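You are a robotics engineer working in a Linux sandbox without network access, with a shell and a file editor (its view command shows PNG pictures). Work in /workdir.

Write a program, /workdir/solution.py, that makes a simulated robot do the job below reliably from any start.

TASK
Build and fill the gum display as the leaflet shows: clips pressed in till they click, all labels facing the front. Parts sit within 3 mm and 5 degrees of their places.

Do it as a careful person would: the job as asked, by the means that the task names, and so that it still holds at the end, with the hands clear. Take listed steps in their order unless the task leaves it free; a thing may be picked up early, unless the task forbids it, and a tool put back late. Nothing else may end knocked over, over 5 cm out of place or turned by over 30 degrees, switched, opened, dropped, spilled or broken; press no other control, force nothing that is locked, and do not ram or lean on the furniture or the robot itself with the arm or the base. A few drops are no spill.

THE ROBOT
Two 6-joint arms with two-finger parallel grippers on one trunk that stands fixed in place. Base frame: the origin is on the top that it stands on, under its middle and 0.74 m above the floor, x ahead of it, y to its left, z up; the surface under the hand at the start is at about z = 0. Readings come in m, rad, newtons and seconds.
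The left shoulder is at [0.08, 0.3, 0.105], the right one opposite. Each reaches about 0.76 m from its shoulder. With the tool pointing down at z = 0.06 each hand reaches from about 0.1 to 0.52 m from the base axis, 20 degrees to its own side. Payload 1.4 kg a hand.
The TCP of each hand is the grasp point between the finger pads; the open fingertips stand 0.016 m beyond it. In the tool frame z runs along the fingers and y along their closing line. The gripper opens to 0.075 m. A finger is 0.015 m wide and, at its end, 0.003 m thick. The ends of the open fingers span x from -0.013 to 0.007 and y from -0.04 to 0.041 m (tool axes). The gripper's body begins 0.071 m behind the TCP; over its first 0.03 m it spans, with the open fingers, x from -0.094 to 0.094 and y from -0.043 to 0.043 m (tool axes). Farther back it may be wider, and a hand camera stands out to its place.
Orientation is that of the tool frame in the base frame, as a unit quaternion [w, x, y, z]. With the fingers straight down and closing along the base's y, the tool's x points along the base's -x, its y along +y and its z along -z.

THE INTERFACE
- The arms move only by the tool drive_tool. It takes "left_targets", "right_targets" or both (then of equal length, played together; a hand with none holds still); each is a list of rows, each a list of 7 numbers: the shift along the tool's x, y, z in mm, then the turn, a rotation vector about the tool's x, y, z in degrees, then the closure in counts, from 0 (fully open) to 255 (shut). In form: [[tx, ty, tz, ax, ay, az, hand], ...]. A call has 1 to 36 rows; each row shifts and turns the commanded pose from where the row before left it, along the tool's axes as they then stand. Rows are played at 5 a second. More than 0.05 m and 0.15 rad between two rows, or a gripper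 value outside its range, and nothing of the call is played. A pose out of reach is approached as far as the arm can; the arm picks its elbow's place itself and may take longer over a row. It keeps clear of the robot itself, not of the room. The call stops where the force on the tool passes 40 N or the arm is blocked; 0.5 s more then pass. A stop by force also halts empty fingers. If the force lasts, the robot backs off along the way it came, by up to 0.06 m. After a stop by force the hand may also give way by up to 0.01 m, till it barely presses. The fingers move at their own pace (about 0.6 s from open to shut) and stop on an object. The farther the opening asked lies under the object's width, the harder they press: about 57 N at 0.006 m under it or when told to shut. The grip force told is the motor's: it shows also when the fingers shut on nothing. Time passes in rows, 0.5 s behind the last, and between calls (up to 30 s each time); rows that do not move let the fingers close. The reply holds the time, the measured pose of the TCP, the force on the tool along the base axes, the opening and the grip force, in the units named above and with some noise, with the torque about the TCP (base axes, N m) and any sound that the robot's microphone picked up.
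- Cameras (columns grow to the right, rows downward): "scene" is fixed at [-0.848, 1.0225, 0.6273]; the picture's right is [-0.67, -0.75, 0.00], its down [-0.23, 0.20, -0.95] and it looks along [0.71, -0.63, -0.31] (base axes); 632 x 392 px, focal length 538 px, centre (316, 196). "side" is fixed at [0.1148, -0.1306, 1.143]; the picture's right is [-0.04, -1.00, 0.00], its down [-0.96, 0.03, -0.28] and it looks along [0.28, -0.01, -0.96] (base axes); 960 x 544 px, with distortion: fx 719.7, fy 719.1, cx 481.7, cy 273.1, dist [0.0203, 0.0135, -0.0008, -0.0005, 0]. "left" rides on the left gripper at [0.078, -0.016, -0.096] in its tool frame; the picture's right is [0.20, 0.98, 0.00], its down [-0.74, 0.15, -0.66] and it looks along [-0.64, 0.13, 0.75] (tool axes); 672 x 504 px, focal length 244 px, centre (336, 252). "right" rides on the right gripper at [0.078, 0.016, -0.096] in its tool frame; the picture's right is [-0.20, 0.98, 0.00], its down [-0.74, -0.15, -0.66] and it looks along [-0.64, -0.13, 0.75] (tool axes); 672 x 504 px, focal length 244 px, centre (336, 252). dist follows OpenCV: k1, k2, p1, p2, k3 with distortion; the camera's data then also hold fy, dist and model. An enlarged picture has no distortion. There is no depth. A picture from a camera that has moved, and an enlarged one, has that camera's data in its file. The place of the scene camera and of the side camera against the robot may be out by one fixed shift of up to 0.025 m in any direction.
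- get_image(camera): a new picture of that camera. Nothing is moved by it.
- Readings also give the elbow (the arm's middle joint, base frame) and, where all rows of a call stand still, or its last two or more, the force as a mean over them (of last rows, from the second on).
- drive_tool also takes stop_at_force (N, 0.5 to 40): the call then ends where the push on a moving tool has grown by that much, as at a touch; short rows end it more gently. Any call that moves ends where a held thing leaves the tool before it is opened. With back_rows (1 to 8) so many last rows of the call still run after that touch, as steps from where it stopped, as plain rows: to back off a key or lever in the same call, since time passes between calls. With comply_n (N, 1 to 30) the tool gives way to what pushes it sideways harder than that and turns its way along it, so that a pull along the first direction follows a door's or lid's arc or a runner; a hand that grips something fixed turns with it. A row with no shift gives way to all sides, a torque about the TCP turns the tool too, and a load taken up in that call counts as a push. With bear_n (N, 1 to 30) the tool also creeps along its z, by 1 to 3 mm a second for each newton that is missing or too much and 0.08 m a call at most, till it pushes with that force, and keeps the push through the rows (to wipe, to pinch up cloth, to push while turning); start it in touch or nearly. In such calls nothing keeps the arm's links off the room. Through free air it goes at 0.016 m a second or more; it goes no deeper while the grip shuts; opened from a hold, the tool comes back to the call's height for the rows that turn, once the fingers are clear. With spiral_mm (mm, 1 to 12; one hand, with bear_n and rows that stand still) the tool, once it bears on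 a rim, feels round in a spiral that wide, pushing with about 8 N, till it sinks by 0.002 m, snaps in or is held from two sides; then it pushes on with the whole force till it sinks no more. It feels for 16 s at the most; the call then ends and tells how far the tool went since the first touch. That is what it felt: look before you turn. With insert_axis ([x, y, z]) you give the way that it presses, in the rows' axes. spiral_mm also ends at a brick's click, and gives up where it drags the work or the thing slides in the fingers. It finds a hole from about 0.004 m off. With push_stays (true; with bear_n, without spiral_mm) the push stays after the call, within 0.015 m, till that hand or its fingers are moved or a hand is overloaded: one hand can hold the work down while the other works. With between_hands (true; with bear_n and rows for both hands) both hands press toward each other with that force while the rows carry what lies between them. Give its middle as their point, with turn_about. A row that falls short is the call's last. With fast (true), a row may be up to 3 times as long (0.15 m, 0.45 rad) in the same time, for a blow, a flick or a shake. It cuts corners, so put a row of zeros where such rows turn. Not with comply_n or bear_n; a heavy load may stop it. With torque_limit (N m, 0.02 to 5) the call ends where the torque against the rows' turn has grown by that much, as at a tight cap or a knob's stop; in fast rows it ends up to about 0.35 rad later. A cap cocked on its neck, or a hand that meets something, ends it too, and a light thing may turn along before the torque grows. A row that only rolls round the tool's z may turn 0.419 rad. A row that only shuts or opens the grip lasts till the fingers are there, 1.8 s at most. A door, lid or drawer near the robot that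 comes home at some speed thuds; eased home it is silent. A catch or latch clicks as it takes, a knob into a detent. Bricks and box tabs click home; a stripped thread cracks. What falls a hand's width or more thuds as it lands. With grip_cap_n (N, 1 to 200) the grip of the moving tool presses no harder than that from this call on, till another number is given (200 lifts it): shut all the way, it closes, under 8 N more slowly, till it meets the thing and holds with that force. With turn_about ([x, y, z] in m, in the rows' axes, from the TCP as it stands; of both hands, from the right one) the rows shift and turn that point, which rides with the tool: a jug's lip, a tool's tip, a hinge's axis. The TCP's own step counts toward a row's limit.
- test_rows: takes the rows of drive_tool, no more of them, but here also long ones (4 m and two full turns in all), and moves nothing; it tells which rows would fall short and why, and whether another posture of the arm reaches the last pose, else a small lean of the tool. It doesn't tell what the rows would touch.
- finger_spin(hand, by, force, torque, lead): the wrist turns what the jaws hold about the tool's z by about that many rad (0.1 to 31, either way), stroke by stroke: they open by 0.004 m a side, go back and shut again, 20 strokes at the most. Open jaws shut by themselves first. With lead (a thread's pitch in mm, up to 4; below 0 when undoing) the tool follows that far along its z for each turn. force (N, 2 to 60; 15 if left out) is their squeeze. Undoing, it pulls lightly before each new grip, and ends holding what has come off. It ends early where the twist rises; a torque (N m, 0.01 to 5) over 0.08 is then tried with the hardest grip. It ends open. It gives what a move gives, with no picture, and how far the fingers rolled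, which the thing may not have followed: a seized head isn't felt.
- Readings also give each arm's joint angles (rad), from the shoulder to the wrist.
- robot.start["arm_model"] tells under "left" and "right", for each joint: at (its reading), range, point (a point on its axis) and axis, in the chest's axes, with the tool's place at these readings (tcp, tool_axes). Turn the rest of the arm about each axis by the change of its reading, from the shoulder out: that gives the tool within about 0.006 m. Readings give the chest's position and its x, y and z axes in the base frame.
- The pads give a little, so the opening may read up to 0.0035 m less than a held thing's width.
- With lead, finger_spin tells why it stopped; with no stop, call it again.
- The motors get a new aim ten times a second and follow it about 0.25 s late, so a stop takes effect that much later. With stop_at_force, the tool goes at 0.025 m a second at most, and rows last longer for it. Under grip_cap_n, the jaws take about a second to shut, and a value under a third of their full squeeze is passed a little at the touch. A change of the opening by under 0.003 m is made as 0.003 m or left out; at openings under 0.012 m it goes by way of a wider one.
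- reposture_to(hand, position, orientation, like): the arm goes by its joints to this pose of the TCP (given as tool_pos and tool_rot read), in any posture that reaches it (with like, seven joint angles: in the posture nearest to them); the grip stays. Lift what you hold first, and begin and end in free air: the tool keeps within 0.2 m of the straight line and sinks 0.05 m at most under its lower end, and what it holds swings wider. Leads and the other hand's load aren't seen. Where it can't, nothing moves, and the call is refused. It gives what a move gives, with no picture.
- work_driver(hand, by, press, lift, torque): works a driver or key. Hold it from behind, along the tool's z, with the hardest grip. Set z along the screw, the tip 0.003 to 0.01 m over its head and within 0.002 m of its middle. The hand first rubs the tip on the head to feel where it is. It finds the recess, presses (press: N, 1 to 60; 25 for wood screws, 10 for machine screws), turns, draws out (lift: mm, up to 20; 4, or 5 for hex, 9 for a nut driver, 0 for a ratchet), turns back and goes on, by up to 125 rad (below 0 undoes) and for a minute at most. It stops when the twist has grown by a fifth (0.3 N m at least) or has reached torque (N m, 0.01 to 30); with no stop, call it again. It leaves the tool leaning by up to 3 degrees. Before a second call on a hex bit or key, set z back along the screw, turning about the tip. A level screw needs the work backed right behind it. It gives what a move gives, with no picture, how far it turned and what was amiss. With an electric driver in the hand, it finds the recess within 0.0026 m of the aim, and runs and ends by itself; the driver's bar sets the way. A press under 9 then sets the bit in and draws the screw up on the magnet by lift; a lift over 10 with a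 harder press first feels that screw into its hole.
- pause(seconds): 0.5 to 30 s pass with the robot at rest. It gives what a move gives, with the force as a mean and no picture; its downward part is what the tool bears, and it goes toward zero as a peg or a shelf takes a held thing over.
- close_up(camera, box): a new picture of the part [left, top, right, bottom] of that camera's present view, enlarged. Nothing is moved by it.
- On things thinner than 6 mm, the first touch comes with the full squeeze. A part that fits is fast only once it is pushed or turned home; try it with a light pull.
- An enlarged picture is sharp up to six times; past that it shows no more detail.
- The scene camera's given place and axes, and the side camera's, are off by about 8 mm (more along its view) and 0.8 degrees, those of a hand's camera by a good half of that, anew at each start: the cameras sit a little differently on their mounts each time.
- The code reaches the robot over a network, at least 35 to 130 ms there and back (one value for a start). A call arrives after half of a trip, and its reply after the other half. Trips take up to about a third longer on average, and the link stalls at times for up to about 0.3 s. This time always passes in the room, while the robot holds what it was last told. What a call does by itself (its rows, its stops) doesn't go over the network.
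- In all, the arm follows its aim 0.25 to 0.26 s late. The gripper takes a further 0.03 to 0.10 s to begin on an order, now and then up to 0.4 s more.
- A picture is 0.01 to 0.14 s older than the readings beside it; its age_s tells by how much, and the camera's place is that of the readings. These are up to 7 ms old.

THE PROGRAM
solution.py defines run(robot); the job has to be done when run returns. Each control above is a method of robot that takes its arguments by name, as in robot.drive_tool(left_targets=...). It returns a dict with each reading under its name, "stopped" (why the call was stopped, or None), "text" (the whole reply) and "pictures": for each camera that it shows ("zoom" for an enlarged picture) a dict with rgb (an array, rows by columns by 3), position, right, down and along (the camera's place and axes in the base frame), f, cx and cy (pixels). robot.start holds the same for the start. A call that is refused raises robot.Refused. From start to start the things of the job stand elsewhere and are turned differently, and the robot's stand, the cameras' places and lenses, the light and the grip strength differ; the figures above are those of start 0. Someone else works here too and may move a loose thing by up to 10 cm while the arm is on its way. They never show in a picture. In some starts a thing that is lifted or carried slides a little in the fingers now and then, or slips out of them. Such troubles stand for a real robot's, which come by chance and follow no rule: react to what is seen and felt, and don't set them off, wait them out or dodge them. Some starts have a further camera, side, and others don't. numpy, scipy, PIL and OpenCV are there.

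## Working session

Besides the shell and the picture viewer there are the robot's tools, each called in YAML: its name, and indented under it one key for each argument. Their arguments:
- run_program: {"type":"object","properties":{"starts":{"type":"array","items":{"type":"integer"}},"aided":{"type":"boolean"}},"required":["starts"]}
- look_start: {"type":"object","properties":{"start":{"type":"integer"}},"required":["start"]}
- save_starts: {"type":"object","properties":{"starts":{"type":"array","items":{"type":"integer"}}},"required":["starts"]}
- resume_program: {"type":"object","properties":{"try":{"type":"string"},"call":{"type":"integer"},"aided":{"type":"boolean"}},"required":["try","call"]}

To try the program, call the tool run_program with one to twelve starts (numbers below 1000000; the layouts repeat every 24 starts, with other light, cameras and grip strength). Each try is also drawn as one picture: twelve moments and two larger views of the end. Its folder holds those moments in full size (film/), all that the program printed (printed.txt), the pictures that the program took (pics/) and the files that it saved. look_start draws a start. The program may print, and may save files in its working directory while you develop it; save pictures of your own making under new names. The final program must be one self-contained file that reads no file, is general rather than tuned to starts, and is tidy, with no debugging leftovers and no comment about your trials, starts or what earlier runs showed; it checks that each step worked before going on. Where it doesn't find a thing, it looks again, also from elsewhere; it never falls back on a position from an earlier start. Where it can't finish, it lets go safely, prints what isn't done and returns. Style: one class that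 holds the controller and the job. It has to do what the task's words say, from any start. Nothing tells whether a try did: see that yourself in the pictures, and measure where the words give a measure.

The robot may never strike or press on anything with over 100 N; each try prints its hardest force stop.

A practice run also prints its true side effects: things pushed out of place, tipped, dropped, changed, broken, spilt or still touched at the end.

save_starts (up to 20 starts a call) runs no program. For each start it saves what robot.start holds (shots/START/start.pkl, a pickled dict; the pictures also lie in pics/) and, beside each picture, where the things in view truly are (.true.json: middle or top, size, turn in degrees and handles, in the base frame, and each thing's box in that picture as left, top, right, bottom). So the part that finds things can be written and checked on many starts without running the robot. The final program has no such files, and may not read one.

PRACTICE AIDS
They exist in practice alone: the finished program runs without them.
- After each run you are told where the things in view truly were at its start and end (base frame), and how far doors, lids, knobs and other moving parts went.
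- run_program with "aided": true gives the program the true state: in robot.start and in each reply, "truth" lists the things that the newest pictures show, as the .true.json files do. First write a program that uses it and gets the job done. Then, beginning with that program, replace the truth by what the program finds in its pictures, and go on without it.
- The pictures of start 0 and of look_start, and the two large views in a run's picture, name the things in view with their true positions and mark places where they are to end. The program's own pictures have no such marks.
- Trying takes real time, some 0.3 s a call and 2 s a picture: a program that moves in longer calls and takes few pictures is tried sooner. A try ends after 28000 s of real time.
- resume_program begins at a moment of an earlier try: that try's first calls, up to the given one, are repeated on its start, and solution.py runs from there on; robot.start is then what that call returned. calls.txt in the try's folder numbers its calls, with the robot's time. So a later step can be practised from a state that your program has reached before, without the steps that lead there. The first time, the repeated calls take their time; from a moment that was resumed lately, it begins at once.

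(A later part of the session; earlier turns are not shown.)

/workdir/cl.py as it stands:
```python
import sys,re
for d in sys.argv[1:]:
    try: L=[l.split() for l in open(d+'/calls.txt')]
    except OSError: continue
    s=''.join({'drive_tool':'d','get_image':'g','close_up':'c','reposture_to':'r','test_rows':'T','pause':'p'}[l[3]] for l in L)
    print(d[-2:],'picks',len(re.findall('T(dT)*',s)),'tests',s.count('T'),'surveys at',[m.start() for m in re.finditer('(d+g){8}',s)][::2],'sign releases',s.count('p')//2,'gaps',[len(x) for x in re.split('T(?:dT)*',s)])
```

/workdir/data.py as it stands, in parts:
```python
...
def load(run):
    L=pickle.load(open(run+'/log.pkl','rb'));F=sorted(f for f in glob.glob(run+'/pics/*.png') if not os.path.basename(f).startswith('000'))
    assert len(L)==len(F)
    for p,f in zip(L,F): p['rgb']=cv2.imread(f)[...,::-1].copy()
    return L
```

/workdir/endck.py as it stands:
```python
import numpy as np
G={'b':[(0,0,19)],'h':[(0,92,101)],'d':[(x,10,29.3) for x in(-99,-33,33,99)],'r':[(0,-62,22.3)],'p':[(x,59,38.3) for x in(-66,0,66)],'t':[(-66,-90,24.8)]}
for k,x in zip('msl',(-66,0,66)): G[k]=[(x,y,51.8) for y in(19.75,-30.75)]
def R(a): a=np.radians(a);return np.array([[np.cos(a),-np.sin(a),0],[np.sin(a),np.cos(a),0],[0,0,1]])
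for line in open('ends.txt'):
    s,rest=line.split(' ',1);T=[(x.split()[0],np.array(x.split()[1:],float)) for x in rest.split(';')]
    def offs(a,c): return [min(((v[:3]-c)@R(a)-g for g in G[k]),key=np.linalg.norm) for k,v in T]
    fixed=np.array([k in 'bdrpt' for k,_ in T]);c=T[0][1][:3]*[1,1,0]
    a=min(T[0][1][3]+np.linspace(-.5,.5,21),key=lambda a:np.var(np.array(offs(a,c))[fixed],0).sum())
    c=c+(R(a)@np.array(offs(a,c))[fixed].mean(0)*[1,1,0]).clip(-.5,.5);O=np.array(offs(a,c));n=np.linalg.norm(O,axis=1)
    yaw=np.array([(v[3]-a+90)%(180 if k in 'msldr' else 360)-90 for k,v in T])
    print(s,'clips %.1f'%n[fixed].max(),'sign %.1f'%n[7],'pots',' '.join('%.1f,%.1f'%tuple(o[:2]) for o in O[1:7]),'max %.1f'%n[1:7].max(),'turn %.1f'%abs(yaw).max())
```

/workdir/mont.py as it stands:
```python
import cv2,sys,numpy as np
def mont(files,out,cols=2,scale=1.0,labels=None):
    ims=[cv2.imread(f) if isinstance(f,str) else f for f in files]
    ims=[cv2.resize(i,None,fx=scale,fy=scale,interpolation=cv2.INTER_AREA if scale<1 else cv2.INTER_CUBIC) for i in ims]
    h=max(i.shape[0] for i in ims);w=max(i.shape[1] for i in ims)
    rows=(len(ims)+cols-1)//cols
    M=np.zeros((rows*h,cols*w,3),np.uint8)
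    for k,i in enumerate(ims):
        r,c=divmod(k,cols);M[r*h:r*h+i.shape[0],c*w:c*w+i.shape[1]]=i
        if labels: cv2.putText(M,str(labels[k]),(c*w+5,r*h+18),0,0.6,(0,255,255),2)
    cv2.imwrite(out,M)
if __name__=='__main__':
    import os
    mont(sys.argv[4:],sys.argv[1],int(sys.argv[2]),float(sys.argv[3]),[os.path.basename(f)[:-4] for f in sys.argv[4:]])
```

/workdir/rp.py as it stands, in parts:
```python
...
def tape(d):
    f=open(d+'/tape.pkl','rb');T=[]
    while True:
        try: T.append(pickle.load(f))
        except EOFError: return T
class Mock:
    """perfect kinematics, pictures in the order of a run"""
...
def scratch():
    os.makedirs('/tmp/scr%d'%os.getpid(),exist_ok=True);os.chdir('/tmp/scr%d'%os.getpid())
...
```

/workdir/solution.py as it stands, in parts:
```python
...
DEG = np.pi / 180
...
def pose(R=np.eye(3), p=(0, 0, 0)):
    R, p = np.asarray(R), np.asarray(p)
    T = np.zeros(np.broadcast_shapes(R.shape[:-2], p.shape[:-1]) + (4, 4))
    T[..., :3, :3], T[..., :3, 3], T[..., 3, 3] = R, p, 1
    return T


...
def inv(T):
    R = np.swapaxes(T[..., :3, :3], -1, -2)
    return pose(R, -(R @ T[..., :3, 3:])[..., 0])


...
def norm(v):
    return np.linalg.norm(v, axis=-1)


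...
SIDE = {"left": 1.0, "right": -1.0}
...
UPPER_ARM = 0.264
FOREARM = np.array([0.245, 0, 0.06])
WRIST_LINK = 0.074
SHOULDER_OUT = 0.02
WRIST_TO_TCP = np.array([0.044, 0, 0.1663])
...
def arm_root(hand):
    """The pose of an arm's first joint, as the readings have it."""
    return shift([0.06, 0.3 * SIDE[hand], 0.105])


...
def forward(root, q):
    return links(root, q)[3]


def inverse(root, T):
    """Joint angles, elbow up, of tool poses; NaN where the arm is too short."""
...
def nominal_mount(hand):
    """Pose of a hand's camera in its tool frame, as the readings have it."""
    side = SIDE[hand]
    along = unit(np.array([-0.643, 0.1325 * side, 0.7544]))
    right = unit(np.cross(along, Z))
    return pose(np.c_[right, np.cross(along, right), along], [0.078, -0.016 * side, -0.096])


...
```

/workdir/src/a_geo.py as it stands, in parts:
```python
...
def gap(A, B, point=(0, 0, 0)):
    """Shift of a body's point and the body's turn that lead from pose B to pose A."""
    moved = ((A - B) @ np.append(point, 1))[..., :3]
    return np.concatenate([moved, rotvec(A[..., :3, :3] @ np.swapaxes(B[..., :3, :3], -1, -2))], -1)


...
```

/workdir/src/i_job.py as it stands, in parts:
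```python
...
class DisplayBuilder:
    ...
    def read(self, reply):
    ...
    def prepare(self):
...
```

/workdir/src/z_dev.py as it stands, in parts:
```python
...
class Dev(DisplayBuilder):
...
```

```bash
cd /workdir && cat > t15.py <<'E'
exec(open('/workdir/rp.py').read())
import warnings;warnings.simplefilter('error')
scratch();D=Dev(Mock('/workdir/runs/033_start78',78))
try: D.prepare()
except Exception as e:
    traceback.print_exc()
print(os.getcwd());print(open('log.txt').read()[-6000:])
for a in D.arms.values(): print(a.hand,a.table,a.errors,gap(a.fingers.pose,np.eye(4))*U)
E
python t15.py 2>&1 | tail -90
```

```text
    B=c0(arms,sightings,base);pickle.dump(({h:Record(hand=h,errors=a.errors,root=a.root,fingers=a.fingers,mount=a.mount,table=a.table) for h,a in arms.items()},sightings,B),open('sight.pkl','wb'));return B
ResourceWarning: unclosed file <_io.BufferedWriter name='sight.pkl'>
Exception ignored in: <_io.FileIO name='/workdir/runs/033_start78/pics/058_zoom.json' mode='rb' closefd=True>
Traceback (most recent call last):
  File "<string>", line 9, in pic
ResourceWarning: unclosed file <_io.TextIOWrapper name='/workdir/runs/033_start78/pics/058_zoom.json' mode='r' encoding='UTF-8'>
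Exception ignored in: <_io.FileIO name='sight.pkl' mode='wb' closefd=True>
Traceback (most recent call last):
  File "/tmp/dev_25193.py", line 2433, in calibrate
    B=c0(arms,sightings,base);pickle.dump(({h:Record(hand=h,errors=a.errors,root=a.root,fingers=a.fingers,mount=a.mount,table=a.table) for h,a in arms.items()},sightings,B),open('sight.pkl','wb'));return B
ResourceWarning: unclosed file <_io.BufferedWriter name='sight.pkl'>
Exception ignored in: <_io.FileIO name='/workdir/runs/033_start78/pics/061_zoom.json' mode='rb' closefd=True>
Traceback (most recent call last):
  File "<string>", line 9, in pic
ResourceWarning: unclosed file <_io.TextIOWrapper name='/workdir/runs/033_start78/pics/061_zoom.json' mode='r' encoding='UTF-8'>
Exception ignored in: <_io.FileIO name='sight.pkl' mode='wb' closefd=True>
Traceback (most recent call last):
  File "/tmp/dev_25193.py", line 2433, in calibrate
    B=c0(arms,sightings,base);pickle.dump(({h:Record(hand=h,errors=a.errors,root=a.root,fingers=a.fingers,mount=a.mount,table=a.table) for h,a in arms.items()},sightings,B),open('sight.pkl','wb'));return B
ResourceWarning: unclosed file <_io.BufferedWriter name='sight.pkl'>
Exception ignored in: <_io.FileIO name='/workdir/runs/033_start78/pics/063_zoom.json' mode='rb' closefd=True>
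Traceback (most recent call last):
  File "<string>", line 9, in pic
ResourceWarning: unclosed file <_io.TextIOWrapper name='/workdir/runs/033_start78/pics/063_zoom.json' mode='r' encoding='UTF-8'>
Traceback (most recent call last):
  File "/workdir/t15.py", line 4, in <module>
    try: D.prepare()
         ~~~~~~~~~^^
  File "/tmp/dev_25193.py", line 2287, in prepare
    self.find_base(views)
    ~~~~~~~~~~~~~~^^^^^^^
  File "/tmp/dev_25193.py", line 2434, in find_base
    try: super().find_base(views)
         ~~~~~~~~~~~~~~~~~^^^^^^^
  File "/tmp/dev_25193.py", line 1685, in find_base
    J = jacobian(arm.root, view.q, apply(inv(view.tool), centre_of(self.base)))
  File "/tmp/dev_25193.py", line 183, in jacobian
    return gap(forward(root, q + 1e-5 * np.eye(6)), forward(root, q), point).T / 1e-5
           ~~~^^^^^^^^^^^^^^^^^^^^^^^^^^^^^^^^^^^^^^^^^^^^^^^^^^^^^^^^^^^^^^
  File "/tmp/dev_25193.py", line 87, in gap
    return np.concatenate([moved, rotvec(A[..., :3, :3] @ np.swapaxes(B[..., :3, :3], -1, -2))], -1)
                                  ~~~~~~^^^^^^^^^^^^^^^^^^^^^^^^^^^^^^^^^^^^^^^^^^^^^^^^^^^^^^
  File "/tmp/dev_25193.py", line 26, in rotvec
    return Rotation.from_matrix(R.reshape(-1, 3, 3)).as_rotvec().reshape(R.shape[:-1])
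           ~~~~~~~~~~~~~~~~~~~~^^^^^^^^^^^^^^^^^^^^^
  File "scipy/spatial/transform/_rotation.pyx", line 1140, in scipy.spatial.transform._rotation.Rotation.from_matrix
RuntimeWarning: invalid value encountered in det
Exception ignored in: <_io.FileIO name='log.txt' mode='rb' closefd=True>
Traceback (most recent call last):
  File "/workdir/t15.py", line 7, in <module>
    print(os.getcwd());print(open('log.txt').read()[-6000:])
ResourceWarning: unclosed file <_io.TextIOWrapper name='log.txt' mode='r' encoding='UTF-8'>
/tmp/scr25193
40 55s    fit l base q0.88 [1.3 -12.3 -23.9 1.6 -2.9 173.8] sd [0.1 0.4 0.5 0.1 0.2 0.1]
40 55s    fit l base q0.87 [5.1 -1.2 -10.3 1.1 2.3 -178.7] sd [0.3 0.2 0.5 0.1 0.1 0.1]
40 55s    fit r base q0.87 [-1.1 2.9 0.6 0.1 0.8 -176.4] sd [0.2 0.2 0.3 0.1 0.1 0.1]
40 55s    fit r base q0.87 [-1.8 1.1 -1.0 -0.7 1.3 -176.0] sd [0.1 0.1 0.4 0.2 0.2 0.1]
40 55s    fit r base q0.90 [-4.1 -3.9 -5.2 1.7 -0.9 176.5] sd [0.1 0.2 0.4 0.4 0.5 0.1]
40 55s    fit r base q0.90 [8.1 -5.9 -10.6 4.4 1.4 176.3] sd [0.1 0.1 0.4 0.2 0.2 0.1]
40 55s    fit r base q0.85 [23.9 9.9 -5.5 -1.1 2.0 -93.4] sd [0.4 0.4 1.4 0.5 0.7 0.2]
40 55s    fit r leaflet q0.91 [-6.2 12.0 9.3 0.1 -1.2 5.9] sd [1.7 0.3 0.8 0.2 0.8 0.2]
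40 55s    fit l leaflet q0.74 [1.0 11.1 0.9 0.4 -0.4 6.0] sd [1.7 0.3 1.6 0.3 0.8 0.2]
40 55s    fit l leaflet q0.82 [-18.0 11.4 3.1 0.9 -3.4 5.7] sd [0.6 0.6 0.3 0.1 0.2 0.1]
40 55s    fit r leaflet q0.37 [-6.2 -10.8 0.3 -0.3 0.3 -6.4] sd [1.9 0.8 1.6 0.6 0.5 0.2]
40 55s    fit r leaflet q0.34 [-21.0 -3.0 -0.6 -0.7 0.0 -6.9] sd [1.5 0.8 3.3 0.4 0.5 0.3]
40 55s    fit l leaflet q0.32 [37.0 9.1 3.2 0.3 0.2 1.3] sd [0.7 1.0 0.6 0.5 0.5 0.5]
40 55s    fit r leaflet q0.88 [-3.5 -24.0 -1.8 -1.5 -2.6 12.6] sd [0.8 0.7 0.7 0.3 0.5 0.2]
40 55s    fit r leaflet q0.91 [-6.2 -29.7 9.2 0.0 -1.2 13.4] sd [1.7 0.3 0.8 0.2 0.8 0.2]
40 55s    fit l leaflet q0.73 [-15.1 -22.6 2.1 0.4 -1.3 12.9] sd [0.6 0.5 0.3 0.1 0.3 0.1]
40 55s    fit l leaflet q0.74 [-19.5 11.0 0.6 0.4 -0.4 5.9] sd [1.7 0.3 1.6 0.3 0.7 0.2]
40 55s    fit r leaflet q0.91 [-26.9 12.0 9.2 0.1 -1.2 5.9] sd [1.7 0.3 0.8 0.2 0.8 0.2]
40 55s    fit l leaflet q0.85 [-39.6 11.4 3.2 1.1 -3.8 5.8] sd [0.5 0.5 0.3 0.1 0.2 0.1]
40 55s    fit r leaflet q0.40 [-15.7 -0.2 -2.8 0.1 -0.2 1.7] sd [1.4 1.2 2.3 0.3 0.4 0.4]
40 55s    fit r leaflet q0.34 [18.0 16.2 -2.9 -0.1 -0.1 -3.9] sd [1.0 0.5 2.4 0.3 0.5 0.2]
40 55s    fit l leaflet q0.31 [40.9 27.5 -0.7 0.2 0.6 1.1] sd [0.8 0.8 0.6 0.5 0.6 0.5]
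40 55s    fit r leaflet q0.36 [-5.0 -8.2 -4.2 -0.4 0.0 -7.9] sd [1.9 0.7 1.7 0.6 0.4 0.2]
40 55s    fit r leaflet q0.35 [-30.7 12.7 -0.2 -0.2 -0.2 -13.3] sd [1.3 1.2 3.3 0.3 0.5 0.2]
40 55s    fit l leaflet q0.32 [31.6 14.6 -1.6 -0.6 -0.1 2.6] sd [0.8 0.9 0.6 0.5 0.6 0.6]
40 55s    fit r sign q0.75 [4.2 -6.0 -0.7 -0.0 0.4 -2.0] sd [0.5 0.1 1.6 0.1 0.4 0.1]
40 55s    fit l sign q0.91 [-3.0 -6.3 -12.8 -1.0 0.9 -2.1] sd [0.4 2.3 0.9 0.7 0.3 1.0]
40 55s    fit r sign q0.81 [7.6 -9.2 -7.5 -2.0 -2.1 -0.9] sd [0.5 0.5 1.1 0.2 0.2 0.1]
44 65s    fit l base q0.88 [-0.3 0.8 0.3 -0.3 -0.1 0.1] sd [0.1 0.1 0.1 0.0 0.1 0.0]
46 71s    fit l base q0.87 [-3.6 -0.9 -2.5 0.5 0.5 -0.5] sd [0.0 0.1 0.1 0.0 0.1 0.0]
48 73s    fit l base q0.89 [-0.9 -1.1 0.6 -0.1 0.2 -0.2] sd [0.1 0.0 0.1 0.0 0.0 0.0]
50 74s    fit l base q0.88 [-2.9 0.7 0.2 -0.0 -0.1 -0.1] sd [0.0 0.1 0.1 0.0 0.1 0.0]

left [119.93 108.05  86.27] [-0.08  0.45  0.14 -0.93  0.53 -1.1   0.65  0.03  0.18 -0.34 -0.71 -0.54  0.36  0.05  0.53 -0.8  -1.29  0.03 -0.29  2.44 -0.7   0.13] [ 0.78  2.83  0.35 -0.18 -0.11  0.36]
right [108.55  97.5   78.88] [ 0.    0.9   0.01 -0.65  0.67  0.34  0.25 -0.   -0.06 -0.18 -0.38 -0.42  0.22  0.11 -0.3  -0.83 -0.05  0.18 -0.08 -1.12 -0.77 -0.15] [ 1.67 -1.47  0.7   0.27 -0.24  0.02]
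```

```bash
cd /workdir && cat src/a_geo.py; cat runs/033_start78/pics/063_zoom.json; grep -n "def viewpoints" -A32 src/*.py | cut -d- -f3-
```

```text
"""Builds and fills the gum display with two arms, guided by the hand cameras."""

from itertools import product
from types import SimpleNamespace as Record

import cv2
import numpy as np
from scipy.spatial import ConvexHull
from scipy.spatial.distance import cdist
from scipy.spatial.transform import Rotation

MM = 1e-3
DEG = np.pi / 180
X, Y, Z = np.eye(3)


# ---------------------------------------------------------------- poses

def rot(vector):
    """Rotation matrices of rotation vectors, for any leading shape."""
    vector = np.asarray(vector, float)
    return Rotation.from_rotvec(vector.reshape(-1, 3)).as_matrix().reshape(vector.shape + (3,))


def rotvec(R):
    return Rotation.from_matrix(R.reshape(-1, 3, 3)).as_rotvec().reshape(R.shape[:-1])


def any_turns(rng, count):
    return Rotation.from_quat(rng.standard_normal((count, 4))).as_matrix()


def pose(R=np.eye(3), p=(0, 0, 0)):
    R, p = np.asarray(R), np.asarray(p)
    T = np.zeros(np.broadcast_shapes(R.shape[:-2], p.shape[:-1]) + (4, 4))
    T[..., :3, :3], T[..., :3, 3], T[..., 3, 3] = R, p, 1
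    return T


def shift(p):
    return pose(p=p)


def turn(axis, angle, p=(0, 0, 0)):
    """Poses at p that are turned about the coordinate axis with this number."""
    angle = np.asarray(angle, float)
    i, j = (axis + 1) % 3, (axis + 2) % 3
    R = np.zeros(angle.shape + (3, 3))
    R[..., axis, axis] = 1
    R[..., i, i] = R[..., j, j] = np.cos(angle)
    R[..., j, i] = np.sin(angle)
    R[..., i, j] = -R[..., j, i]
    return pose(R, p)


def inv(T):
    R = np.swapaxes(T[..., :3, :3], -1, -2)
    return pose(R, -(R @ T[..., :3, 3:])[..., 0])


def apply(T, points):
    """Points carried by one pose, or by each of many."""
    if T.ndim == 2:
        return np.asarray(points) @ T[:3, :3].T + T[:3, 3]
    return points @ np.swapaxes(T[..., :3, :3], -1, -2) + T[..., None, :3, 3]


def norm(v):
    return np.linalg.norm(v, axis=-1)


def unit(v):
    return v / np.maximum(norm(v), 1e-12)[..., None]


def dot(a, b):
    return (a * b).sum(-1)


def stacked(records, name):
    return np.array([getattr(record, name) for record in records])


def gap(A, B, point=(0, 0, 0)):
    """Shift of a body's point and the body's turn that lead from pose B to pose A."""
    moved = ((A - B) @ np.append(point, 1))[..., :3]
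    return np.concatenate([moved, rotvec(A[..., :3, :3] @ np.swapaxes(B[..., :3, :3], -1, -2))], -1)


def nudge(T, step, point=(0, 0, 0)):
    """The inverse of gap: pose T, turned about its point and shifted."""
    centre = apply(T, point)
    return pose(rot(step[..., 3:]), centre + step[..., :3]) @ shift(-centre) @ T


def turned(covariance, axes):
    return np.kron(np.eye(2), axes) @ covariance @ np.kron(np.eye(2), axes.T)


def spread(shifts, turns, axes=np.eye(3)):
    """Covariance of a pose from its deviations (mm, degrees) along the given axes."""
    return turned(np.diag(np.r_[np.ones(3) * shifts * MM, np.ones(3) * turns * DEG] ** 2), axes)


def carried(covariance, offset):
    """The covariance of a pose about a point that lies this far from the one it was given for."""
    lever = np.eye(6)
    lever[:3, 3:] = np.cross(np.eye(3), offset).T
    return lever @ covariance @ lever.T


def blend(expected, seen, centre):
    """Weighs two estimates of a pose; where they are far apart, the thing has moved and the second one counts."""
    step = gap(seen.pose, expected.pose, centre)
    surprise = step @ np.linalg.solve(expected.covariance + seen.covariance, step) / 14
    prior = expected.covariance * np.clip(surprise, 1, 4) ** 2
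    gain = prior @ np.linalg.inv(prior + seen.covariance)
    return Record(pose=nudge(expected.pose, gain @ step, centre), covariance=prior - gain @ prior, moved=surprise > 1)


# ---------------------------------------------------------------- the arms

SIDE = {"left": 1.0, "right": -1.0}
OTHER = {"left": "right", "right": "left"}
UPPER_ARM = 0.264
FOREARM = np.array([0.245, 0, 0.06])
WRIST_LINK = 0.074
SHOULDER_OUT = 0.02
WRIST_TO_TCP = np.array([0.044, 0, 0.1663])
JOINT_LOW = np.array([-2.5, -1.53, 0.3, -1.535, -1.535, -2.059])
JOINT_HIGH = np.array([2.5, 2.05, 3.05, 1.535, 1.535, 2.059])
JOINT_STIFFNESS = np.array([80.0, 80, 80, 10, 10, 10])
FULL_OPENING = 0.075
FINGER_TIP = 0.0157
POINT_DOWN = turn(1, np.pi)


def arm_root(hand):
    """The pose of an arm's first joint, as the readings have it."""
    return shift([0.06, 0.3 * SIDE[hand], 0.105])


def links(root, q):
    """Frames of the upper arm, the forearm, the wrist link and the tool."""
    upper = root @ turn(2, q[..., 0]) @ turn(1, q[..., 1], SHOULDER_OUT * X)
    fore = upper @ turn(1, q[..., 2] - np.pi / 2, UPPER_ARM * Z)
    wrist = fore @ turn(1, q[..., 3] - np.pi / 2, FOREARM)
    tool = wrist @ turn(0, -q[..., 4], -WRIST_LINK * Z) @ POINT_DOWN @ turn(2, q[..., 5])
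    return upper, fore, wrist, tool @ shift(WRIST_TO_TCP)


def forward(root, q):
    return links(root, q)[3]


def inverse(root, T):
    """Joint angles, elbow up, of tool poses; NaN where the arm is too short."""
    T = inv(root) @ T
    R = T[..., :3, :3]
    wrist = T[..., :3, 3] - R @ WRIST_TO_TCP
    yaw = np.arctan2(wrist[..., 1], wrist[..., 0])
    c, s = np.cos(yaw)[..., None], np.sin(yaw)[..., None]
    ahead, across = c * R[..., 0, :] + s * R[..., 1, :], c * R[..., 1, :] - s * R[..., 0, :]
    pitch = np.arctan2(-ahead[..., 2], -R[..., 2, 2])
    out = np.hypot(wrist[..., 0], wrist[..., 1]) - SHOULDER_OUT + WRIST_LINK * np.sin(pitch)
    up = wrist[..., 2] + WRIST_LINK * np.cos(pitch)
    fore = norm(FOREARM)
    cosine = (out ** 2 + up ** 2 - UPPER_ARM ** 2 - fore ** 2) / (2 * UPPER_ARM * fore)
    bend = np.arccos(np.where(abs(cosine) <= 1, cosine, np.nan))
    shoulder = np.arctan2(out, up) - np.arctan2(fore * np.sin(bend), UPPER_ARM + fore * cosine)
    elbow = bend + np.arctan2(FOREARM[2], FOREARM[0])
    return np.stack([yaw, shoulder, elbow, pitch + np.pi - shoulder - elbow,
                     -np.arcsin(across[..., 2].clip(-1, 1)),
                     np.arctan2(across[..., 0], across[..., 1])], -1)


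def slack(q):
    """How far the joints are from their nearest limit; negative where out of reach."""
    return np.nan_to_num(np.minimum(q - JOINT_LOW, JOINT_HIGH - q).min(-1), nan=-1.0)


def jacobian(root, q, point=(0, 0, 0)):
    return gap(forward(root, q + 1e-5 * np.eye(6)), forward(root, q), point).T / 1e-5


def lean_per_newton(root, q, point):
    """How far the soft joints' aim must lie beyond a posture to press a point of the tool down with 1 N."""
    rise = (forward(root, q[..., None, :] + 1e-5 * np.eye(6)) - forward(root, q[..., None, :]))[..., 2, :] / 1e-5
    return -(dot(rise[..., :3], point[..., None, :]) + rise[..., 3]) / JOINT_STIFFNESS


def weight_torques(q):
    """Rough torques (N m) of the arm's own weight at its joints."""
    fore, pitch = q[..., 1] + q[..., 2] - np.pi / 2, q[..., 1:4].sum(-1) - np.pi
    torques = np.zeros(q.shape)
    torques[..., 4] = -0.5 * np.cos(pitch) * np.sin(q[..., 4])
    torques[..., 3] = 0.2 * np.cos(pitch) - (0.95 + 0.5 * np.cos(q[..., 4])) * np.sin(pitch)
    torques[..., 2] = torques[..., 3] + 4.5 * np.cos(fore) + 1.3 * np.sin(fore)
    torques[..., 1] = torques[..., 2] + 7.6 * np.sin(q[..., 1])
    return torques


def nominal_mount(hand):
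    """Pose of a hand's camera in its tool frame, as the readings have it."""
    side = SIDE[hand]
    along = unit(np.array([-0.643, 0.1325 * side, 0.7544]))
    right = unit(np.cross(along, Z))
    return pose(np.c_[right, np.cross(along, right), along], [0.078, -0.016 * side, -0.096])


{"position": [0.304, -0.1291, 0.3632], "right": [0.2247, -0.748, 0.6245], "down": [-0.9734, -0.2021, 0.1082], "along": [0.0454, -0.6321, -0.7736], "f": 416.3, "cx": 535.8, "cy": 429.5, "age_s": 0.025}src/e_space.py:185:def viewpoints(arm, target, distances, rng, count=3000):
    """Random postures in which the hand's camera sees a point from above, beyond the fingertips."""
    bearing = np.arctan2(*(target - arm.root[:3, 3])[1::-1])
    pitch, lean, roll, across, down, distance = rng.uniform([-1.7, -1.1, -2, -0.6, -0.6, distances[0]],
                                                            [0.2, 1.1, 2, 0.6, -0.3, distances[1]], (count, 6)).T
    T = turn(2, bearing) @ turn(1, pitch) @ turn(0, lean) @ POINT_DOWN @ turn(2, roll)
    seen = unit(np.c_[across, down, np.ones(count)]) * distance[:, None]
    T[:, :3, 3] = target - (T @ arm.mount @ shift(seen))[:, :3, 3]
    steepness = ((T @ arm.mount)[:, 2, 3] - target[2]) / distance
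    q = inverse(arm.root, T)
    keep = (slack(read_joints(arm.errors, q)) > 0.08) & (steepness > 0.6)
    return q[keep], steepness[keep]
```

```bash
cd /workdir && cat > t16.py <<'E'
exec(open('/workdir/rp.py').read())
def cosine(root,T):
    T = inv(root) @ T
    R = T[..., :3, :3]
    wrist = T[..., :3, 3] - R @ WRIST_TO_TCP
    yaw = np.arctan2(wrist[..., 1], wrist[..., 0])
    c, s = np.cos(yaw)[..., None], np.sin(yaw)[..., None]
    ahead, across = c * R[..., 0, :] + s * R[..., 1, :], c * R[..., 1, :] - s * R[..., 0, :]
    pitch = np.arctan2(-ahead[..., 2], -R[..., 2, 2])
    out = np.hypot(wrist[..., 0], wrist[..., 1]) - SHOULDER_OUT + WRIST_LINK * np.sin(pitch)
    up = wrist[..., 2] + WRIST_LINK * np.cos(pitch)
    fore = norm(FOREARM)
    return np.hypot(out,up)-UPPER_ARM-fore
for n in (53,56,58,61,63):
    p=json.load(open('runs/033_start78/pics/%03d_zoom.json'%n))
    axes = Rotation.from_matrix(np.c_[p["right"], p["down"], p["along"]]).as_matrix()
    T=pose(axes,p['position'])@inv(nominal_mount('left'));print(n,cosine(arm_root('left'),T)*1e3,inverse(arm_root('left'),T))
# compare picture posture with readings in taped runs
import itertools
rows=[]
for d in sorted(glob.glob('runs/026_*'))+sorted(glob.glob('runs/029_*')):
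    if not os.path.exists(d+'/tape.pkl'): continue
    last=None
    for name,k,r in tape(d):
        if name in('get_image','close_up') and 'pictures' in r:
            if not rows: print([x for x in r])
            h=k['camera'];p=list(r['pictures'].values())[0]
            axes = Rotation.from_matrix(np.c_[p["right"], p["down"], p["along"]]).as_matrix()
            T=pose(axes,p['position'])@inv(nominal_mount(h))
            q=(np.delete(last[h+'_joint angles'], 2) - [0, 0, 0, 0, np.pi / 2, 0]) * np.where([1, 0, 0, 0, 1, 1], -SIDE[h], 1)
            rows.append(np.r_[cosine(arm_root(h),T)*1e3,q[2],inverse(arm_root(h),T)[2],gap(T,forward(arm_root(h),q))*U,q[4],(inverse(arm_root(h),T)-q)/DEG])
        if 'left_opening' in r: last=r
rows=np.array(rows);print(len(rows));print(rows[np.argsort(-rows[:,0])[:12]]);print(np.percentile(abs(rows[:,3:9]),[50,90,99,100],axis=0));print(np.nanpercentile(abs(rows[:,10:]),[50,90,99,99.9,100],axis=0))
print(rows[np.argsort(-np.nan_to_num(abs(rows[:,10:]).max(1),nan=99))[:12]])
E
python t16.py; grep -n "view.q\|inverse(" solution.py
```

```text
53 -134.15008321091233 [-0.59  0.15  1.72  0.67  0.61 -1.59]
56 -89.06695990014302 [-1.    0.28  1.43  0.85 -0.02  1.74]
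58 -10.420731509089787 [-1.13  0.75  0.64  1.04 -0.   -0.35]
61 -3.1074339394511763 [-0.93  0.79  0.46  1.44  0.1   1.84]
63 0.013373541398020716 [-1.34   nan   nan   nan -0.62  1.71]
['stopped', 'text', 'taken', 'truth', 'pictures']
12619
[[-0.68  0.36  0.34  0.01 -1.02  0.56 -0.09 -0.08  0.01 -0.41 -0.09  0.58 -1.27  0.63 -0.02 -0.13]
 [-0.68  0.36  0.34  1.44  1.28 -2.13  0.1   0.14  0.2  -0.92  0.19  0.7  -1.02  0.54  0.03 -0.08]
 [-1.13  0.39  0.37  0.11 -0.41  0.7  -0.08 -0.04 -0.04  0.51 -0.02  0.31 -0.76  0.39  0.07  0.01]
 [-1.5   0.39  0.39  0.68  1.23 -0.08  0.08  0.03  0.11  0.35  0.13  0.01 -0.07  0.15 -0.01  0.04]
 [-1.6   0.41  0.4  -0.04 -0.15  0.12 -0.11  0.03  0.11  0.06 -0.02  0.32 -0.69  0.41  0.01 -0.16]
 [-1.76  0.42  0.41 -0.05 -0.52 -0.08 -0.06  0.07  0.1   0.08 -0.03  0.36 -0.67  0.27  0.02 -0.16]
 [-1.76  0.42  0.41 -0.05 -0.52 -0.08 -0.06  0.07  0.1   0.08 -0.03  0.36 -0.67  0.27  0.02 -0.16]
 [-1.76  0.42  0.41 -0.05 -0.52 -0.08 -0.06  0.07  0.1   0.08 -0.03  0.36 -0.67  0.27  0.02 -0.16]
 [-1.76  0.42  0.41 -0.05 -0.52 -0.08 -0.06  0.07  0.1   0.08 -0.03  0.36 -0.67  0.27  0.02 -0.16]
 [-1.78  0.39  0.41 -0.38  0.51  0.18  0.03 -0.01 -0.05  0.35  0.02 -0.4   0.7  -0.26  0.03  0.07]
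 [-2.01  0.43  0.42 -0.5   0.13 -0.51  0.15  0.15  0.02 -0.23 -0.03  0.39 -0.71  0.53  0.04 -0.07]
 [-2.18  0.41  0.42  0.03 -0.62  0.32 -0.05 -0.09  0.03 -0.24 -0.04 -0.43  0.81 -0.4   0.   -0.12]]
[[0.22 0.24 0.25 0.05 0.05 0.07]
 [0.59 0.64 0.69 0.12 0.14 0.17]
 [1.48 1.81 2.13 0.22 0.25 0.3 ]
 [3.17 4.34 3.56 0.44 0.6  0.54]]
[[0.04 0.05 0.06 0.06 0.04 0.06]
 [0.12 0.14 0.19 0.18 0.11 0.16]
 [0.27 0.44 0.67 0.51 0.21 0.33]
 [0.55 0.7  1.38 0.99 0.33 0.52]
 [0.85 0.9  2.02 1.35 0.85 1.03]]
[[-13.59   0.67   0.7   -0.47   0.09  -2.92  -0.02  -0.    -0.05   0.5    0.08  -0.75   2.02  -1.19   0.07   0.12]
 [-14.78   0.69   0.72  -0.07   1.02  -2.51   0.17  -0.09  -0.04   0.5    0.07  -0.63   1.84  -1.35   0.09   0.08]
 [-13.96   0.68   0.71   0.16   0.84  -3.15  -0.13  -0.07   0.05   0.51   0.04  -0.56   1.8   -1.18   0.09  -0.07]
 [-11.33   0.63   0.66  -0.65   1.21  -1.     0.32  -0.16   0.1    0.5    0.15  -0.78   1.72  -1.26  -0.03   0.08]
 [-14.09   0.68   0.71  -0.33   1.03  -3.02  -0.06   0.01   0.05   0.5    0.12  -0.54   1.7   -1.08   0.05   0.06]
 [-12.4    0.65   0.68   0.49   0.25  -1.94   0.07  -0.1   -0.04   0.51  -0.02  -0.62   1.64  -1.14   0.04   0.  ]
 [-15.03   0.7    0.72  -0.62   0.74  -2.68  -0.07   0.03   0.14   0.5    0.1   -0.57   1.61  -0.99  -0.02  -0.04]
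 [-11.95   0.64   0.67   0.11   0.45  -1.01   0.26  -0.14  -0.01   0.51   0.02  -0.68   1.57  -1.18   0.02   0.03]
 [-14.02   0.68   0.71  -0.9    0.31  -1.26   0.16  -0.06   0.08   0.5    0.14  -0.66   1.52  -1.01   0.06   0.04]
 [-13.02   0.72   0.69   1.43  -3.95  -0.38  -0.06  -0.02  -0.15  -0.13  -0.34   0.9   -1.52   0.61  -0.14  -0.13]
 [-12.85   0.66   0.69  -0.14   1.14  -0.06   0.41  -0.34   0.09   0.5    0.11  -0.73   1.51  -1.31   0.03   0.01]
 [-11.27   0.68   0.66   1.54  -1.52  -0.7   -0.05   0.02   0.09   0.07  -0.15   0.86  -1.43   0.58  -0.15  -0.19]]
156:def inverse(root, T):
857:            wrong = (forward(root, true_joints(errors, inverse(arm_root(hand), ahead))) - ahead)[..., :3, 3]
878:    J = jacobian(arm_root(view.hand), view.q, apply(inv(view.tool), fit.pose[:3, 3]))
881:    return Record(hand=view.hand, q=view.q, seen=inv(view.pose) @ fit.pose,
1078:    q = inverse(arm.root, T)
1261:        least[left] = np.minimum(least[left], slack(inverse(arm.root, T[left]) - arm.errors[:6] * ERROR_SPREAD[:6]))
1429:        q = read_joints(arm.errors, inverse(arm.root, T))
1499:                      q=inverse(arm_root(arm.hand), pose(axes, picture["position"]) @ inv(nominal_mount(arm.hand))),
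1508:        view.tool = forward(arm.root, true_joints(arm.errors, view.q))
1511:        view.robot += arm_solids(arm, view.q, view.opening, ()) + arm_solids(*view.other)
1685:                J = jacobian(arm.root, view.q, apply(inv(view.tool), centre_of(self.base)))
1909:            q = np.linspace(*inverse(arm.root, np.array([tools[chosen], backs[chosen]])), 3).reshape(-1, 6)
1921:        aim, back = read_joints(arm.errors, inverse(arm.root, np.array([tools[chosen], backs[chosen]])))
1949:            ways = [inverse(arm.root, T @ grip.pose @ shift(np.outer([0, 0.6, 1.3], grip.back[:3, 3])))
```

```bash
cd /workdir && sed -n 1070,1085p solution.py; sed -n 1250,1272p solution.py; grep -n "slack(\|nan" solution.py
```

```text
    """Random postures in which the hand's camera sees a point from above, beyond the fingertips."""
    bearing = np.arctan2(*(target - arm.root[:3, 3])[1::-1])
    pitch, lean, roll, across, down, distance = rng.uniform([-1.7, -1.1, -2, -0.6, -0.6, distances[0]],
                                                            [0.2, 1.1, 2, 0.6, -0.3, distances[1]], (count, 6)).T
    T = turn(2, bearing) @ turn(1, pitch) @ turn(0, lean) @ POINT_DOWN @ turn(2, roll)
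    seen = unit(np.c_[across, down, np.ones(count)]) * distance[:, None]
    T[:, :3, 3] = target - (T @ arm.mount @ shift(seen))[:, :3, 3]
    steepness = ((T @ arm.mount)[:, 2, 3] - target[2]) / distance
    q = inverse(arm.root, T)
    keep = (slack(read_joints(arm.errors, q)) > 0.08) & (steepness > 0.6)
    return q[keep], steepness[keep]


# ---------------------------------------------------------------- the kinds of things, and ways to hold them

def pinches(close, inward, tips, tilts, width, cost, seats=False, depth=0.0):
PRESS_FORCES = (14, 20, 25, 29, 32, 33)
HANDOVER_COST = 2.0
SET_DOWN_COST = 3.0
FAILURE_COST = 0.7


def reach_costs(arm, *tools):
    """Costs that grow as the arm nears its limits in any of the given tool poses; infinite beyond them."""
    least = np.ones(tools[0].shape[:-2])
    for T in tools:
        left = least > 0.03
        least[left] = np.minimum(least[left], slack(inverse(arm.root, T[left]) - arm.errors[:6] * ERROR_SPREAD[:6]))
    return np.where(least > 0.03, 0.06 / least.clip(0.03), np.inf)


def make_stations(kind, arms, rng):
    """Poses on the table and in the air at which a part can change grips, with what each grip costs there.

    The columns are the grips of the left hand, then those of the right hand.
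    """
    count = len(kind.grips)
    balls = np.array([placed(grip.pose, tool_balls(grip.width + GRIP_PLAY)) for grip in kind.grips])
    stance = rng.integers(1 if kind.is_pot else len(kind.stances), size=2500)
169:    bend = np.arccos(np.where(abs(cosine) <= 1, cosine, np.nan))
177:def slack(q):
179:    return np.nan_to_num(np.minimum(q - JOINT_LOW, JOINT_HIGH - q).min(-1), nan=-1.0)
1079:    keep = (slack(read_joints(arm.errors, q)) > 0.08) & (steepness > 0.6)
1261:        least[left] = np.minimum(least[left], slack(inverse(arm.root, T[left]) - arm.errors[:6] * ERROR_SPREAD[:6]))
1430:        if (slack(q) < -0.01).any():
1925:            costs[chosen] += 3 * norm(lean[:, 3:]) + 20 * (0.03 - slack(aim)).clip(0)
1951:            fine = all(slack(read_joints(arm.errors, q)).min() > 0.03 for (arm, _), q in zip(hands, ways))
```

```bash
cd /workdir && cp ends.txt old/ends_031.txt && cat > ends.txt <<'E'
72 b 434 -169 19 -76;m 388 -112 52 -76;m 437 -99 52 104;s 404 -176 52 105;s 454 -163 52 104;l 422 -240 52 -76;l 470 -228 52 -76;h 523 -146 101 -75;d 419 -70 29 -76;d 435 -134 29 -76;d 468 -262 29 104;d 452 -198 29 -76;r 374 -184 22 104;p 491 -154 38 -76;t 330 -127 25 -76;p 508 -218 38 -75
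73 b 353 -88 19 -73;m 304 -33 52 107;m 353 -19 52 -73;s 324 -96 52 107;s 370 -82 52 107;l 390 -145 52 107;l 342 -160 52 -74;h 440 -61 101 -73;d 353 -53 29 107;d 372 -116 29 107;d 333 10 29 107;d 391 -179 29 107;r 293 -105 22 107;p 428 -134 38 -73;t 247 -50 25 -73;p 390 -7 38 -74
74 b 415 197 19 2;m 348 214 52 3;m 351 164 52 3;s 414 217 52 2;s 416 167 52 -178;l 480 219 52 3;l 483 170 52 2;h 412 289 101 2;d 448 209 29 -177;d 382 206 29 -178;d 514 211 29 -178;d 316 203 29 -177;r 418 135 22 -177;p 479 259 38 2;t 353 105 25 3;p 347 253 38 2
75 b 410 -138 19 -100;m 441 -76 52 80;m 393 -68 52 -101;s 380 -132 52 79;s 429 -141 52 80;l 419 -206 52 -100;l 369 -197 52 80;h 501 -153 101 -100;d 426 -107 29 80;d 403 -237 29 80;d 415 -172 29 80;d 437 -42 29 80;r 349 -127 22 80;p 457 -213 38 -100;t 333 -57 25 -101;p 480 -83 38 -100
76 b 303 258 19 -6;m 240 285 52 173;m 234 235 52 -7;s 305 278 52 -7;s 300 227 52 173;l 371 271 52 174;l 365 219 52 -6;h 313 349 101 -7;d 337 264 29 -6;d 271 271 29 173;d 402 257 29 -6;d 205 279 29 174;r 296 196 22 174;p 375 309 38 -6;t 227 176 25 -6;p 309 316 38 -7
77 b 364 -212 19 2;m 297 -196 52 -177;m 298 -245 52 -179;s 363 -192 52 2;s 366 -243 52 1;l 429 -190 52 2;l 431 -241 52 -178;h 361 -121 101 2;d 265 -206 29 -178;d 463 -199 29 -178;d 397 -201 29 -178;d 331 -204 29 -178;r 366 -274 22 -178;p 296 -156 38 2;t 301 -305 25 2;p 428 -151 38 2
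79 b 402 -284 19 -88;m 370 -218 52 -87;m 419 -217 52 93;s 372 -285 52 91;s 423 -283 52 -88;l 374 -350 52 92;l 424 -349 52 -88;h 494 -280 101 -88;d 413 -316 29 92;d 411 -250 29 92;d 415 -382 29 -88;d 409 -184 29 92;r 340 -285 22 92;p 463 -348 38 -88;t 310 -220 25 -88;p 461 -282 38 -88
80 b 439 -235 19 -76;m 442 -166 52 105;m 393 -178 52 105;s 457 -229 52 105;s 409 -243 52 104;l 476 -293 52 -76;l 426 -306 52 104;h 528 -211 101 -76;d 457 -264 29 104;d 424 -136 29 104;d 441 -200 29 104;d 474 -328 29 104;r 379 -250 22 -76;p 513 -284 38 -76;t 336 -193 25 -76;p 480 -156 38 -76
81 b 271 -227 19 -9;m 201 -245 52 -11;m 209 -197 52 -10;s 275 -207 52 -10;s 265 -257 52 -10;l 331 -267 52 -10;l 339 -219 52 171;h 286 -136 101 -10;d 370 -234 29 171;d 305 -223 29 171;d 175 -201 29 170;d 240 -212 29 171;r 261 -288 22 -9;p 216 -158 38 -10;t 191 -305 25 -9;p 281 -169 38 -10
82 b 328 -134 19 5;m 266 -169 52 5;m 261 -119 52 5;s 332 -164 52 -175;s 327 -114 52 4;l 393 -108 52 5;l 396 -158 52 -176;h 321 -42 101 5;d 361 -121 29 -175;d 426 -116 29 -176;d 229 -132 29 5;d 295 -126 29 -175;r 333 -195 22 5;p 324 -75 38 5;t 270 -229 25 4;p 389 -69 38 4
83 b 380 -93 19 -76;m 335 -36 52 -76;m 383 -24 52 -76;s 398 -89 52 -76;s 350 -100 52 -75;l 367 -165 52 -76;l 415 -152 52 -75;h 469 -71 101 -76;d 397 -123 29 104;d 414 -187 29 104;d 365 5 29 -76;d 381 -59 29 104;r 320 -108 22 104;p 453 -143 38 -76;t 276 -51 25 -76;p 437 -79 38 -76
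E
python endck.py; python cl.py runs/033_*; cat endpic.py; python endpic.py runs/033_start7[2-79] runs/033_start8*
```

```text
72 clips 0.6 sign 0.3 pots -0.2,0.4 -0.7,0.6 -0.3,-0.1 -0.4,1.1 0.2,1.5 0.5,0.4 max 1.5 turn 0.6
73 clips 0.6 sign 0.7 pots -0.2,-0.0 0.5,0.4 -0.1,0.9 -0.2,-1.5 -0.1,-0.6 0.3,-0.3 max 1.5 turn 0.8
74 clips 0.6 sign 0.4 pots -0.6,-0.2 0.3,0.2 -0.5,0.1 -0.6,0.6 -0.5,-0.6 0.5,0.8 max 1.0 turn 0.7
75 clips 0.6 sign 0.7 pots -0.2,-0.2 0.3,1.7 -0.5,-0.1 -0.1,-0.8 -0.3,0.6 -0.5,0.3 max 1.7 turn 1.1
76 clips 0.6 sign 0.2 pots 0.7,0.3 0.3,0.5 0.0,0.6 0.7,-0.1 0.4,1.0 0.2,-0.8 max 1.1 turn 0.6
77 clips 0.6 sign 0.6 pots -0.5,-1.0 -1.3,0.5 -0.4,0.7 0.8,0.1 -0.4,0.3 -0.2,-0.2 max 1.4 turn 1.1
79 clips 0.5 sign 0.9 pots -0.4,0.6 0.0,-0.8 0.6,0.7 0.1,1.3 -0.3,0.8 0.1,0.4 max 1.3 turn 1.4
80 clips 0.5 sign 0.8 pots 0.2,-0.0 -0.4,0.0 -1.0,-1.2 0.6,-0.7 -0.3,1.2 -0.2,0.1 max 1.6 turn 0.6
81 clips 0.5 sign 0.5 pots -0.1,1.6 -0.2,-0.2 0.6,0.8 -1.0,0.4 -0.3,1.4 -0.3,-0.5 max 1.6 turn 1.5
82 clips 0.7 sign 0.1 pots 1.0,0.6 0.0,0.3 1.1,0.2 0.2,-0.0 0.5,0.6 -0.6,1.0 max 1.2 turn 0.7
83 clips 0.7 sign 0.2 pots -0.5,1.4 -0.4,0.4 0.3,-0.9 -0.7,0.3 0.4,0.9 -0.4,0.1 max 1.5 turn 0.8
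72 picks 21 tests 21 surveys at [6] sign releases 1 gaps [68, 45, 31, 54, 70, 47, 53, 53, 23, 40, 23, 50, 48, 40, 62, 81, 75, 87, 30, 42, 83, 80]
73 picks 18 tests 18 surveys at [6] sign releases 1 gaps [70, 46, 51, 46, 49, 50, 46, 46, 91, 68, 91, 52, 34, 50, 27, 47, 26, 55, 85]
74 picks 23 tests 23 surveys at [6] sign releases 1 gaps [70, 64, 83, 64, 63, 38, 30, 39, 31, 17, 35, 31, 74, 61, 46, 63, 28, 27, 39, 31, 30, 22, 57, 79]
75 picks 21 tests 21 surveys at [6] sign releases 1 gaps [70, 53, 51, 49, 119, 51, 48, 56, 67, 32, 69, 60, 48, 126, 37, 118, 42, 65, 33, 93, 88, 121]
76 picks 24 tests 24 surveys at [6] sign releases 1 gaps [70, 39, 28, 39, 32, 65, 61, 38, 29, 38, 31, 20, 44, 70, 44, 49, 46, 27, 29, 31, 19, 27, 27, 63, 85]
77 picks 24 tests 24 surveys at [6] sign releases 2 gaps [70, 55, 46, 48, 51, 50, 48, 49, 19, 40, 35, 59, 41, 31, 21, 56, 34, 29, 25, 31, 27, 36, 73, 91, 61]
78 picks 0 tests 0 surveys at [6, 58, 98] sign releases 0 gaps [134]
79 picks 24 tests 24 surveys at [6] sign releases 1 gaps [70, 52, 93, 50, 53, 12, 52, 45, 23, 50, 61, 37, 45, 35, 31, 19, 75, 49, 50, 29, 28, 20, 43, 73, 86]
80 picks 23 tests 23 surveys at [6, 88, 1041] sign releases 1 gaps [70, 57, 94, 48, 52, 48, 50, 65, 47, 55, 22, 61, 22, 62, 38, 58, 86, 32, 40, 53, 32, 30, 74, 85]
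81 picks 26 tests 26 surveys at [6, 1059] sign releases 1 gaps [70, 58, 60, 48, 52, 46, 22, 59, 19, 48, 99, 38, 28, 21, 44, 40, 48, 25, 74, 26, 19, 27, 27, 20, 55, 50, 85]
82 picks 28 tests 29 surveys at [6, 918, 1026] sign releases 2 gaps [68, 34, 49, 49, 51, 47, 64, 54, 37, 58, 23, 76, 40, 31, 37, 37, 27, 48, 53, 54, 49, 57, 68, 17, 46, 19, 80, 72, 60]
83 picks 24 tests 24 surveys at [6] sign releases 1 gaps [68, 65, 60, 59, 48, 48, 14, 12, 12, 20, 48, 22, 47, 90, 61, 64, 43, 62, 37, 38, 28, 43, 28, 65, 87]
import sys,glob,json,os,cv2,numpy as np
E={l.split()[0]:np.array(l.split(';')[0].split()[2:],float) for l in open('ends.txt')}
rows=[];S=130
for d in sys.argv[1:]:
    s=d.split('start')[-1].strip('/')
    if s not in E: continue
    x,y,_,a=E[s];a=np.radians(a);R=np.array([[np.cos(a),-np.sin(a),0],[np.sin(a),np.cos(a),0],[0,0,1]]);c=np.array([x,y,0])/1e3
    F=sorted(glob.glob(d+'/pics/*.png'),key=lambda f:int(os.path.basename(f).split('_')[0]))[-125:];C=[]
    P=np.array([[-.125,-.09,.075],[.125,-.09,.075],[.125,-.09,-.02],[-.125,-.09,-.02]])@R.T+c
    for f in F:
        j=json.load(open(f[:-4]+'.json'));M=np.array([j['right'],j['down'],j['along']]);e=np.array(j['position'])
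        q=(P-e)@M.T;u=q[:,:2]/q[:,2:]*j['f']+[j['cx'],j['cy']];v=(e-P.mean(0))@R;k=-v[1]/np.linalg.norm(v)
        if q[:,2].min()<.03 or abs(k)<.25: continue
        H=cv2.getPerspectiveTransform(np.float32(u),np.float32([[0,0],[340,0],[340,S],[0,S]]));im=cv2.warpPerspective(cv2.imread(f),H,(340,S),flags=cv2.INTER_CUBIC)
        ok=(im[35:95,50:290].max(2)>45).mean();C.append((ok**4*abs(k)**.7*min(j['f']/np.linalg.norm(v),1500)*(1.6 if k>0 else 1),k,im))
    C.sort(key=lambda t:-t[0]);ims=[]
    for _,k,im in (C[0],C[min(3,len(C)-1)]):
        im=np.uint8((im*1.35).clip(0,255));cv2.putText(im,s+(' front' if k>0 else ' back'),(3,16),0,.55,(0,255,255),2);ims.append(im)
    rows.append(np.hstack(ims))
if len(rows)%2: rows.append(0*rows[0])
cv2.imwrite('v/a.jpg',np.vstack([np.hstack(rows[i:i+2]) for i in range(0,len(rows),2)]))
```

View /workdir/v/a.jpg

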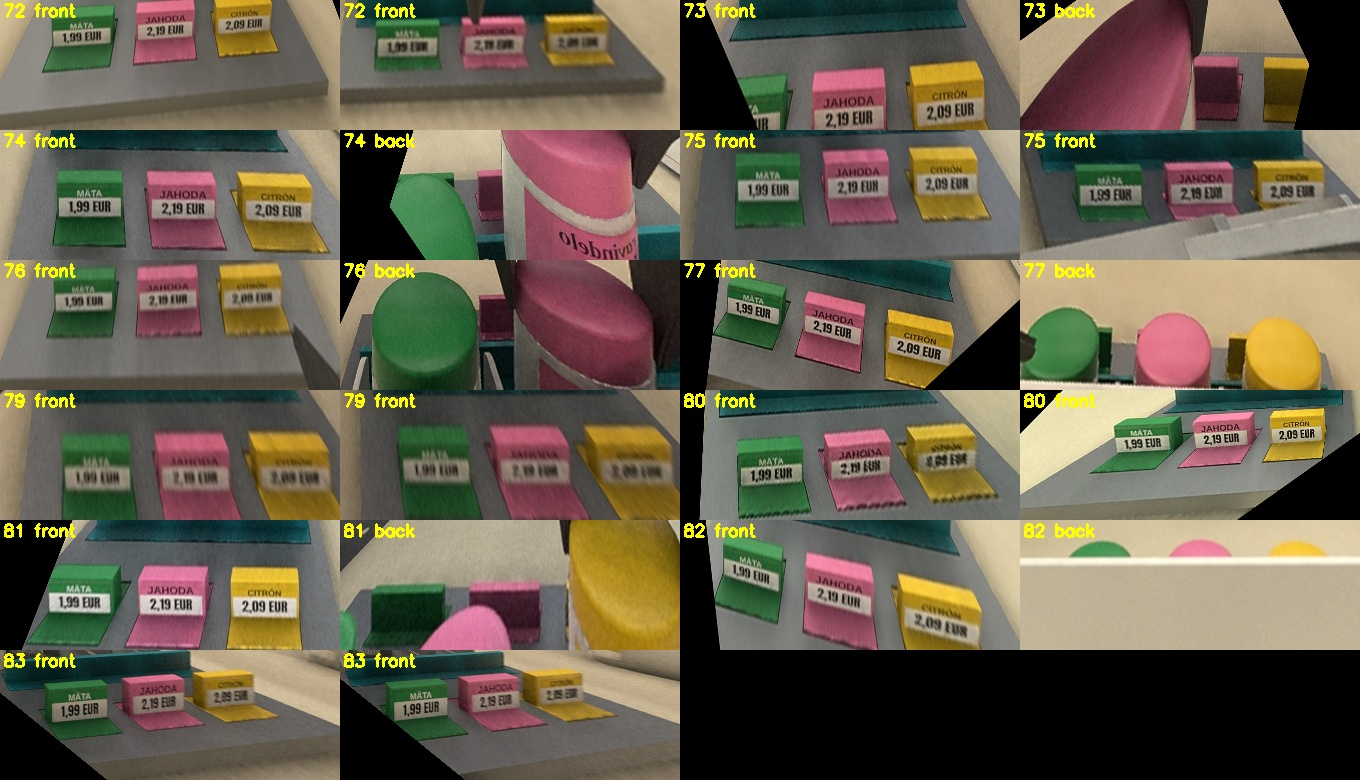

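```bash
cd /workdir && cat > px.py <<'E'
import sys,glob,os
from mont import mont
d,a,b=sys.argv[1],int(sys.argv[2]),int(sys.argv[3]);cols=int(sys.argv[4]) if len(sys.argv)>4 else 4
L=[l.split() for l in open(d+'/calls.txt')]
F=[f for f in sorted(glob.glob(d+'/pics/*.png'),key=lambda f:int(os.path.basename(f).split('_')[0])) if '/000_' not in f]
C=[i+1 for i,l in enumerate(L) if l[3] in('get_image','close_up')]
S=[(c,f) for c,f in zip(C,F) if a<=c<=b];print(len(C),len(F),''.join({'drive_tool':'d','get_image':'g','close_up':'c','reposture_to':'r','test_rows':'T','pause':'p'}[l[3]] for l in L[a-1:b]))
mont([f for _,f in S],'v/a.jpg',cols,2/cols,['%d %s'%(c,os.path.basename(f)[:-4]) for c,f in S])
E
head -3 runs/033_start83/calls.txt; python px.py runs/033_start83 348 425 5
```

```text
1 2.8 s drive_tool
2 4.2 s drive_tool
3 6.4 s drive_tool
433 433 drdgcdTdcdrdgdrdgdgcdTdcdrdgdrdgcdTdcdrdgdrdgcdTdcdddddddcdddddddgcdTdcddddcdc
```

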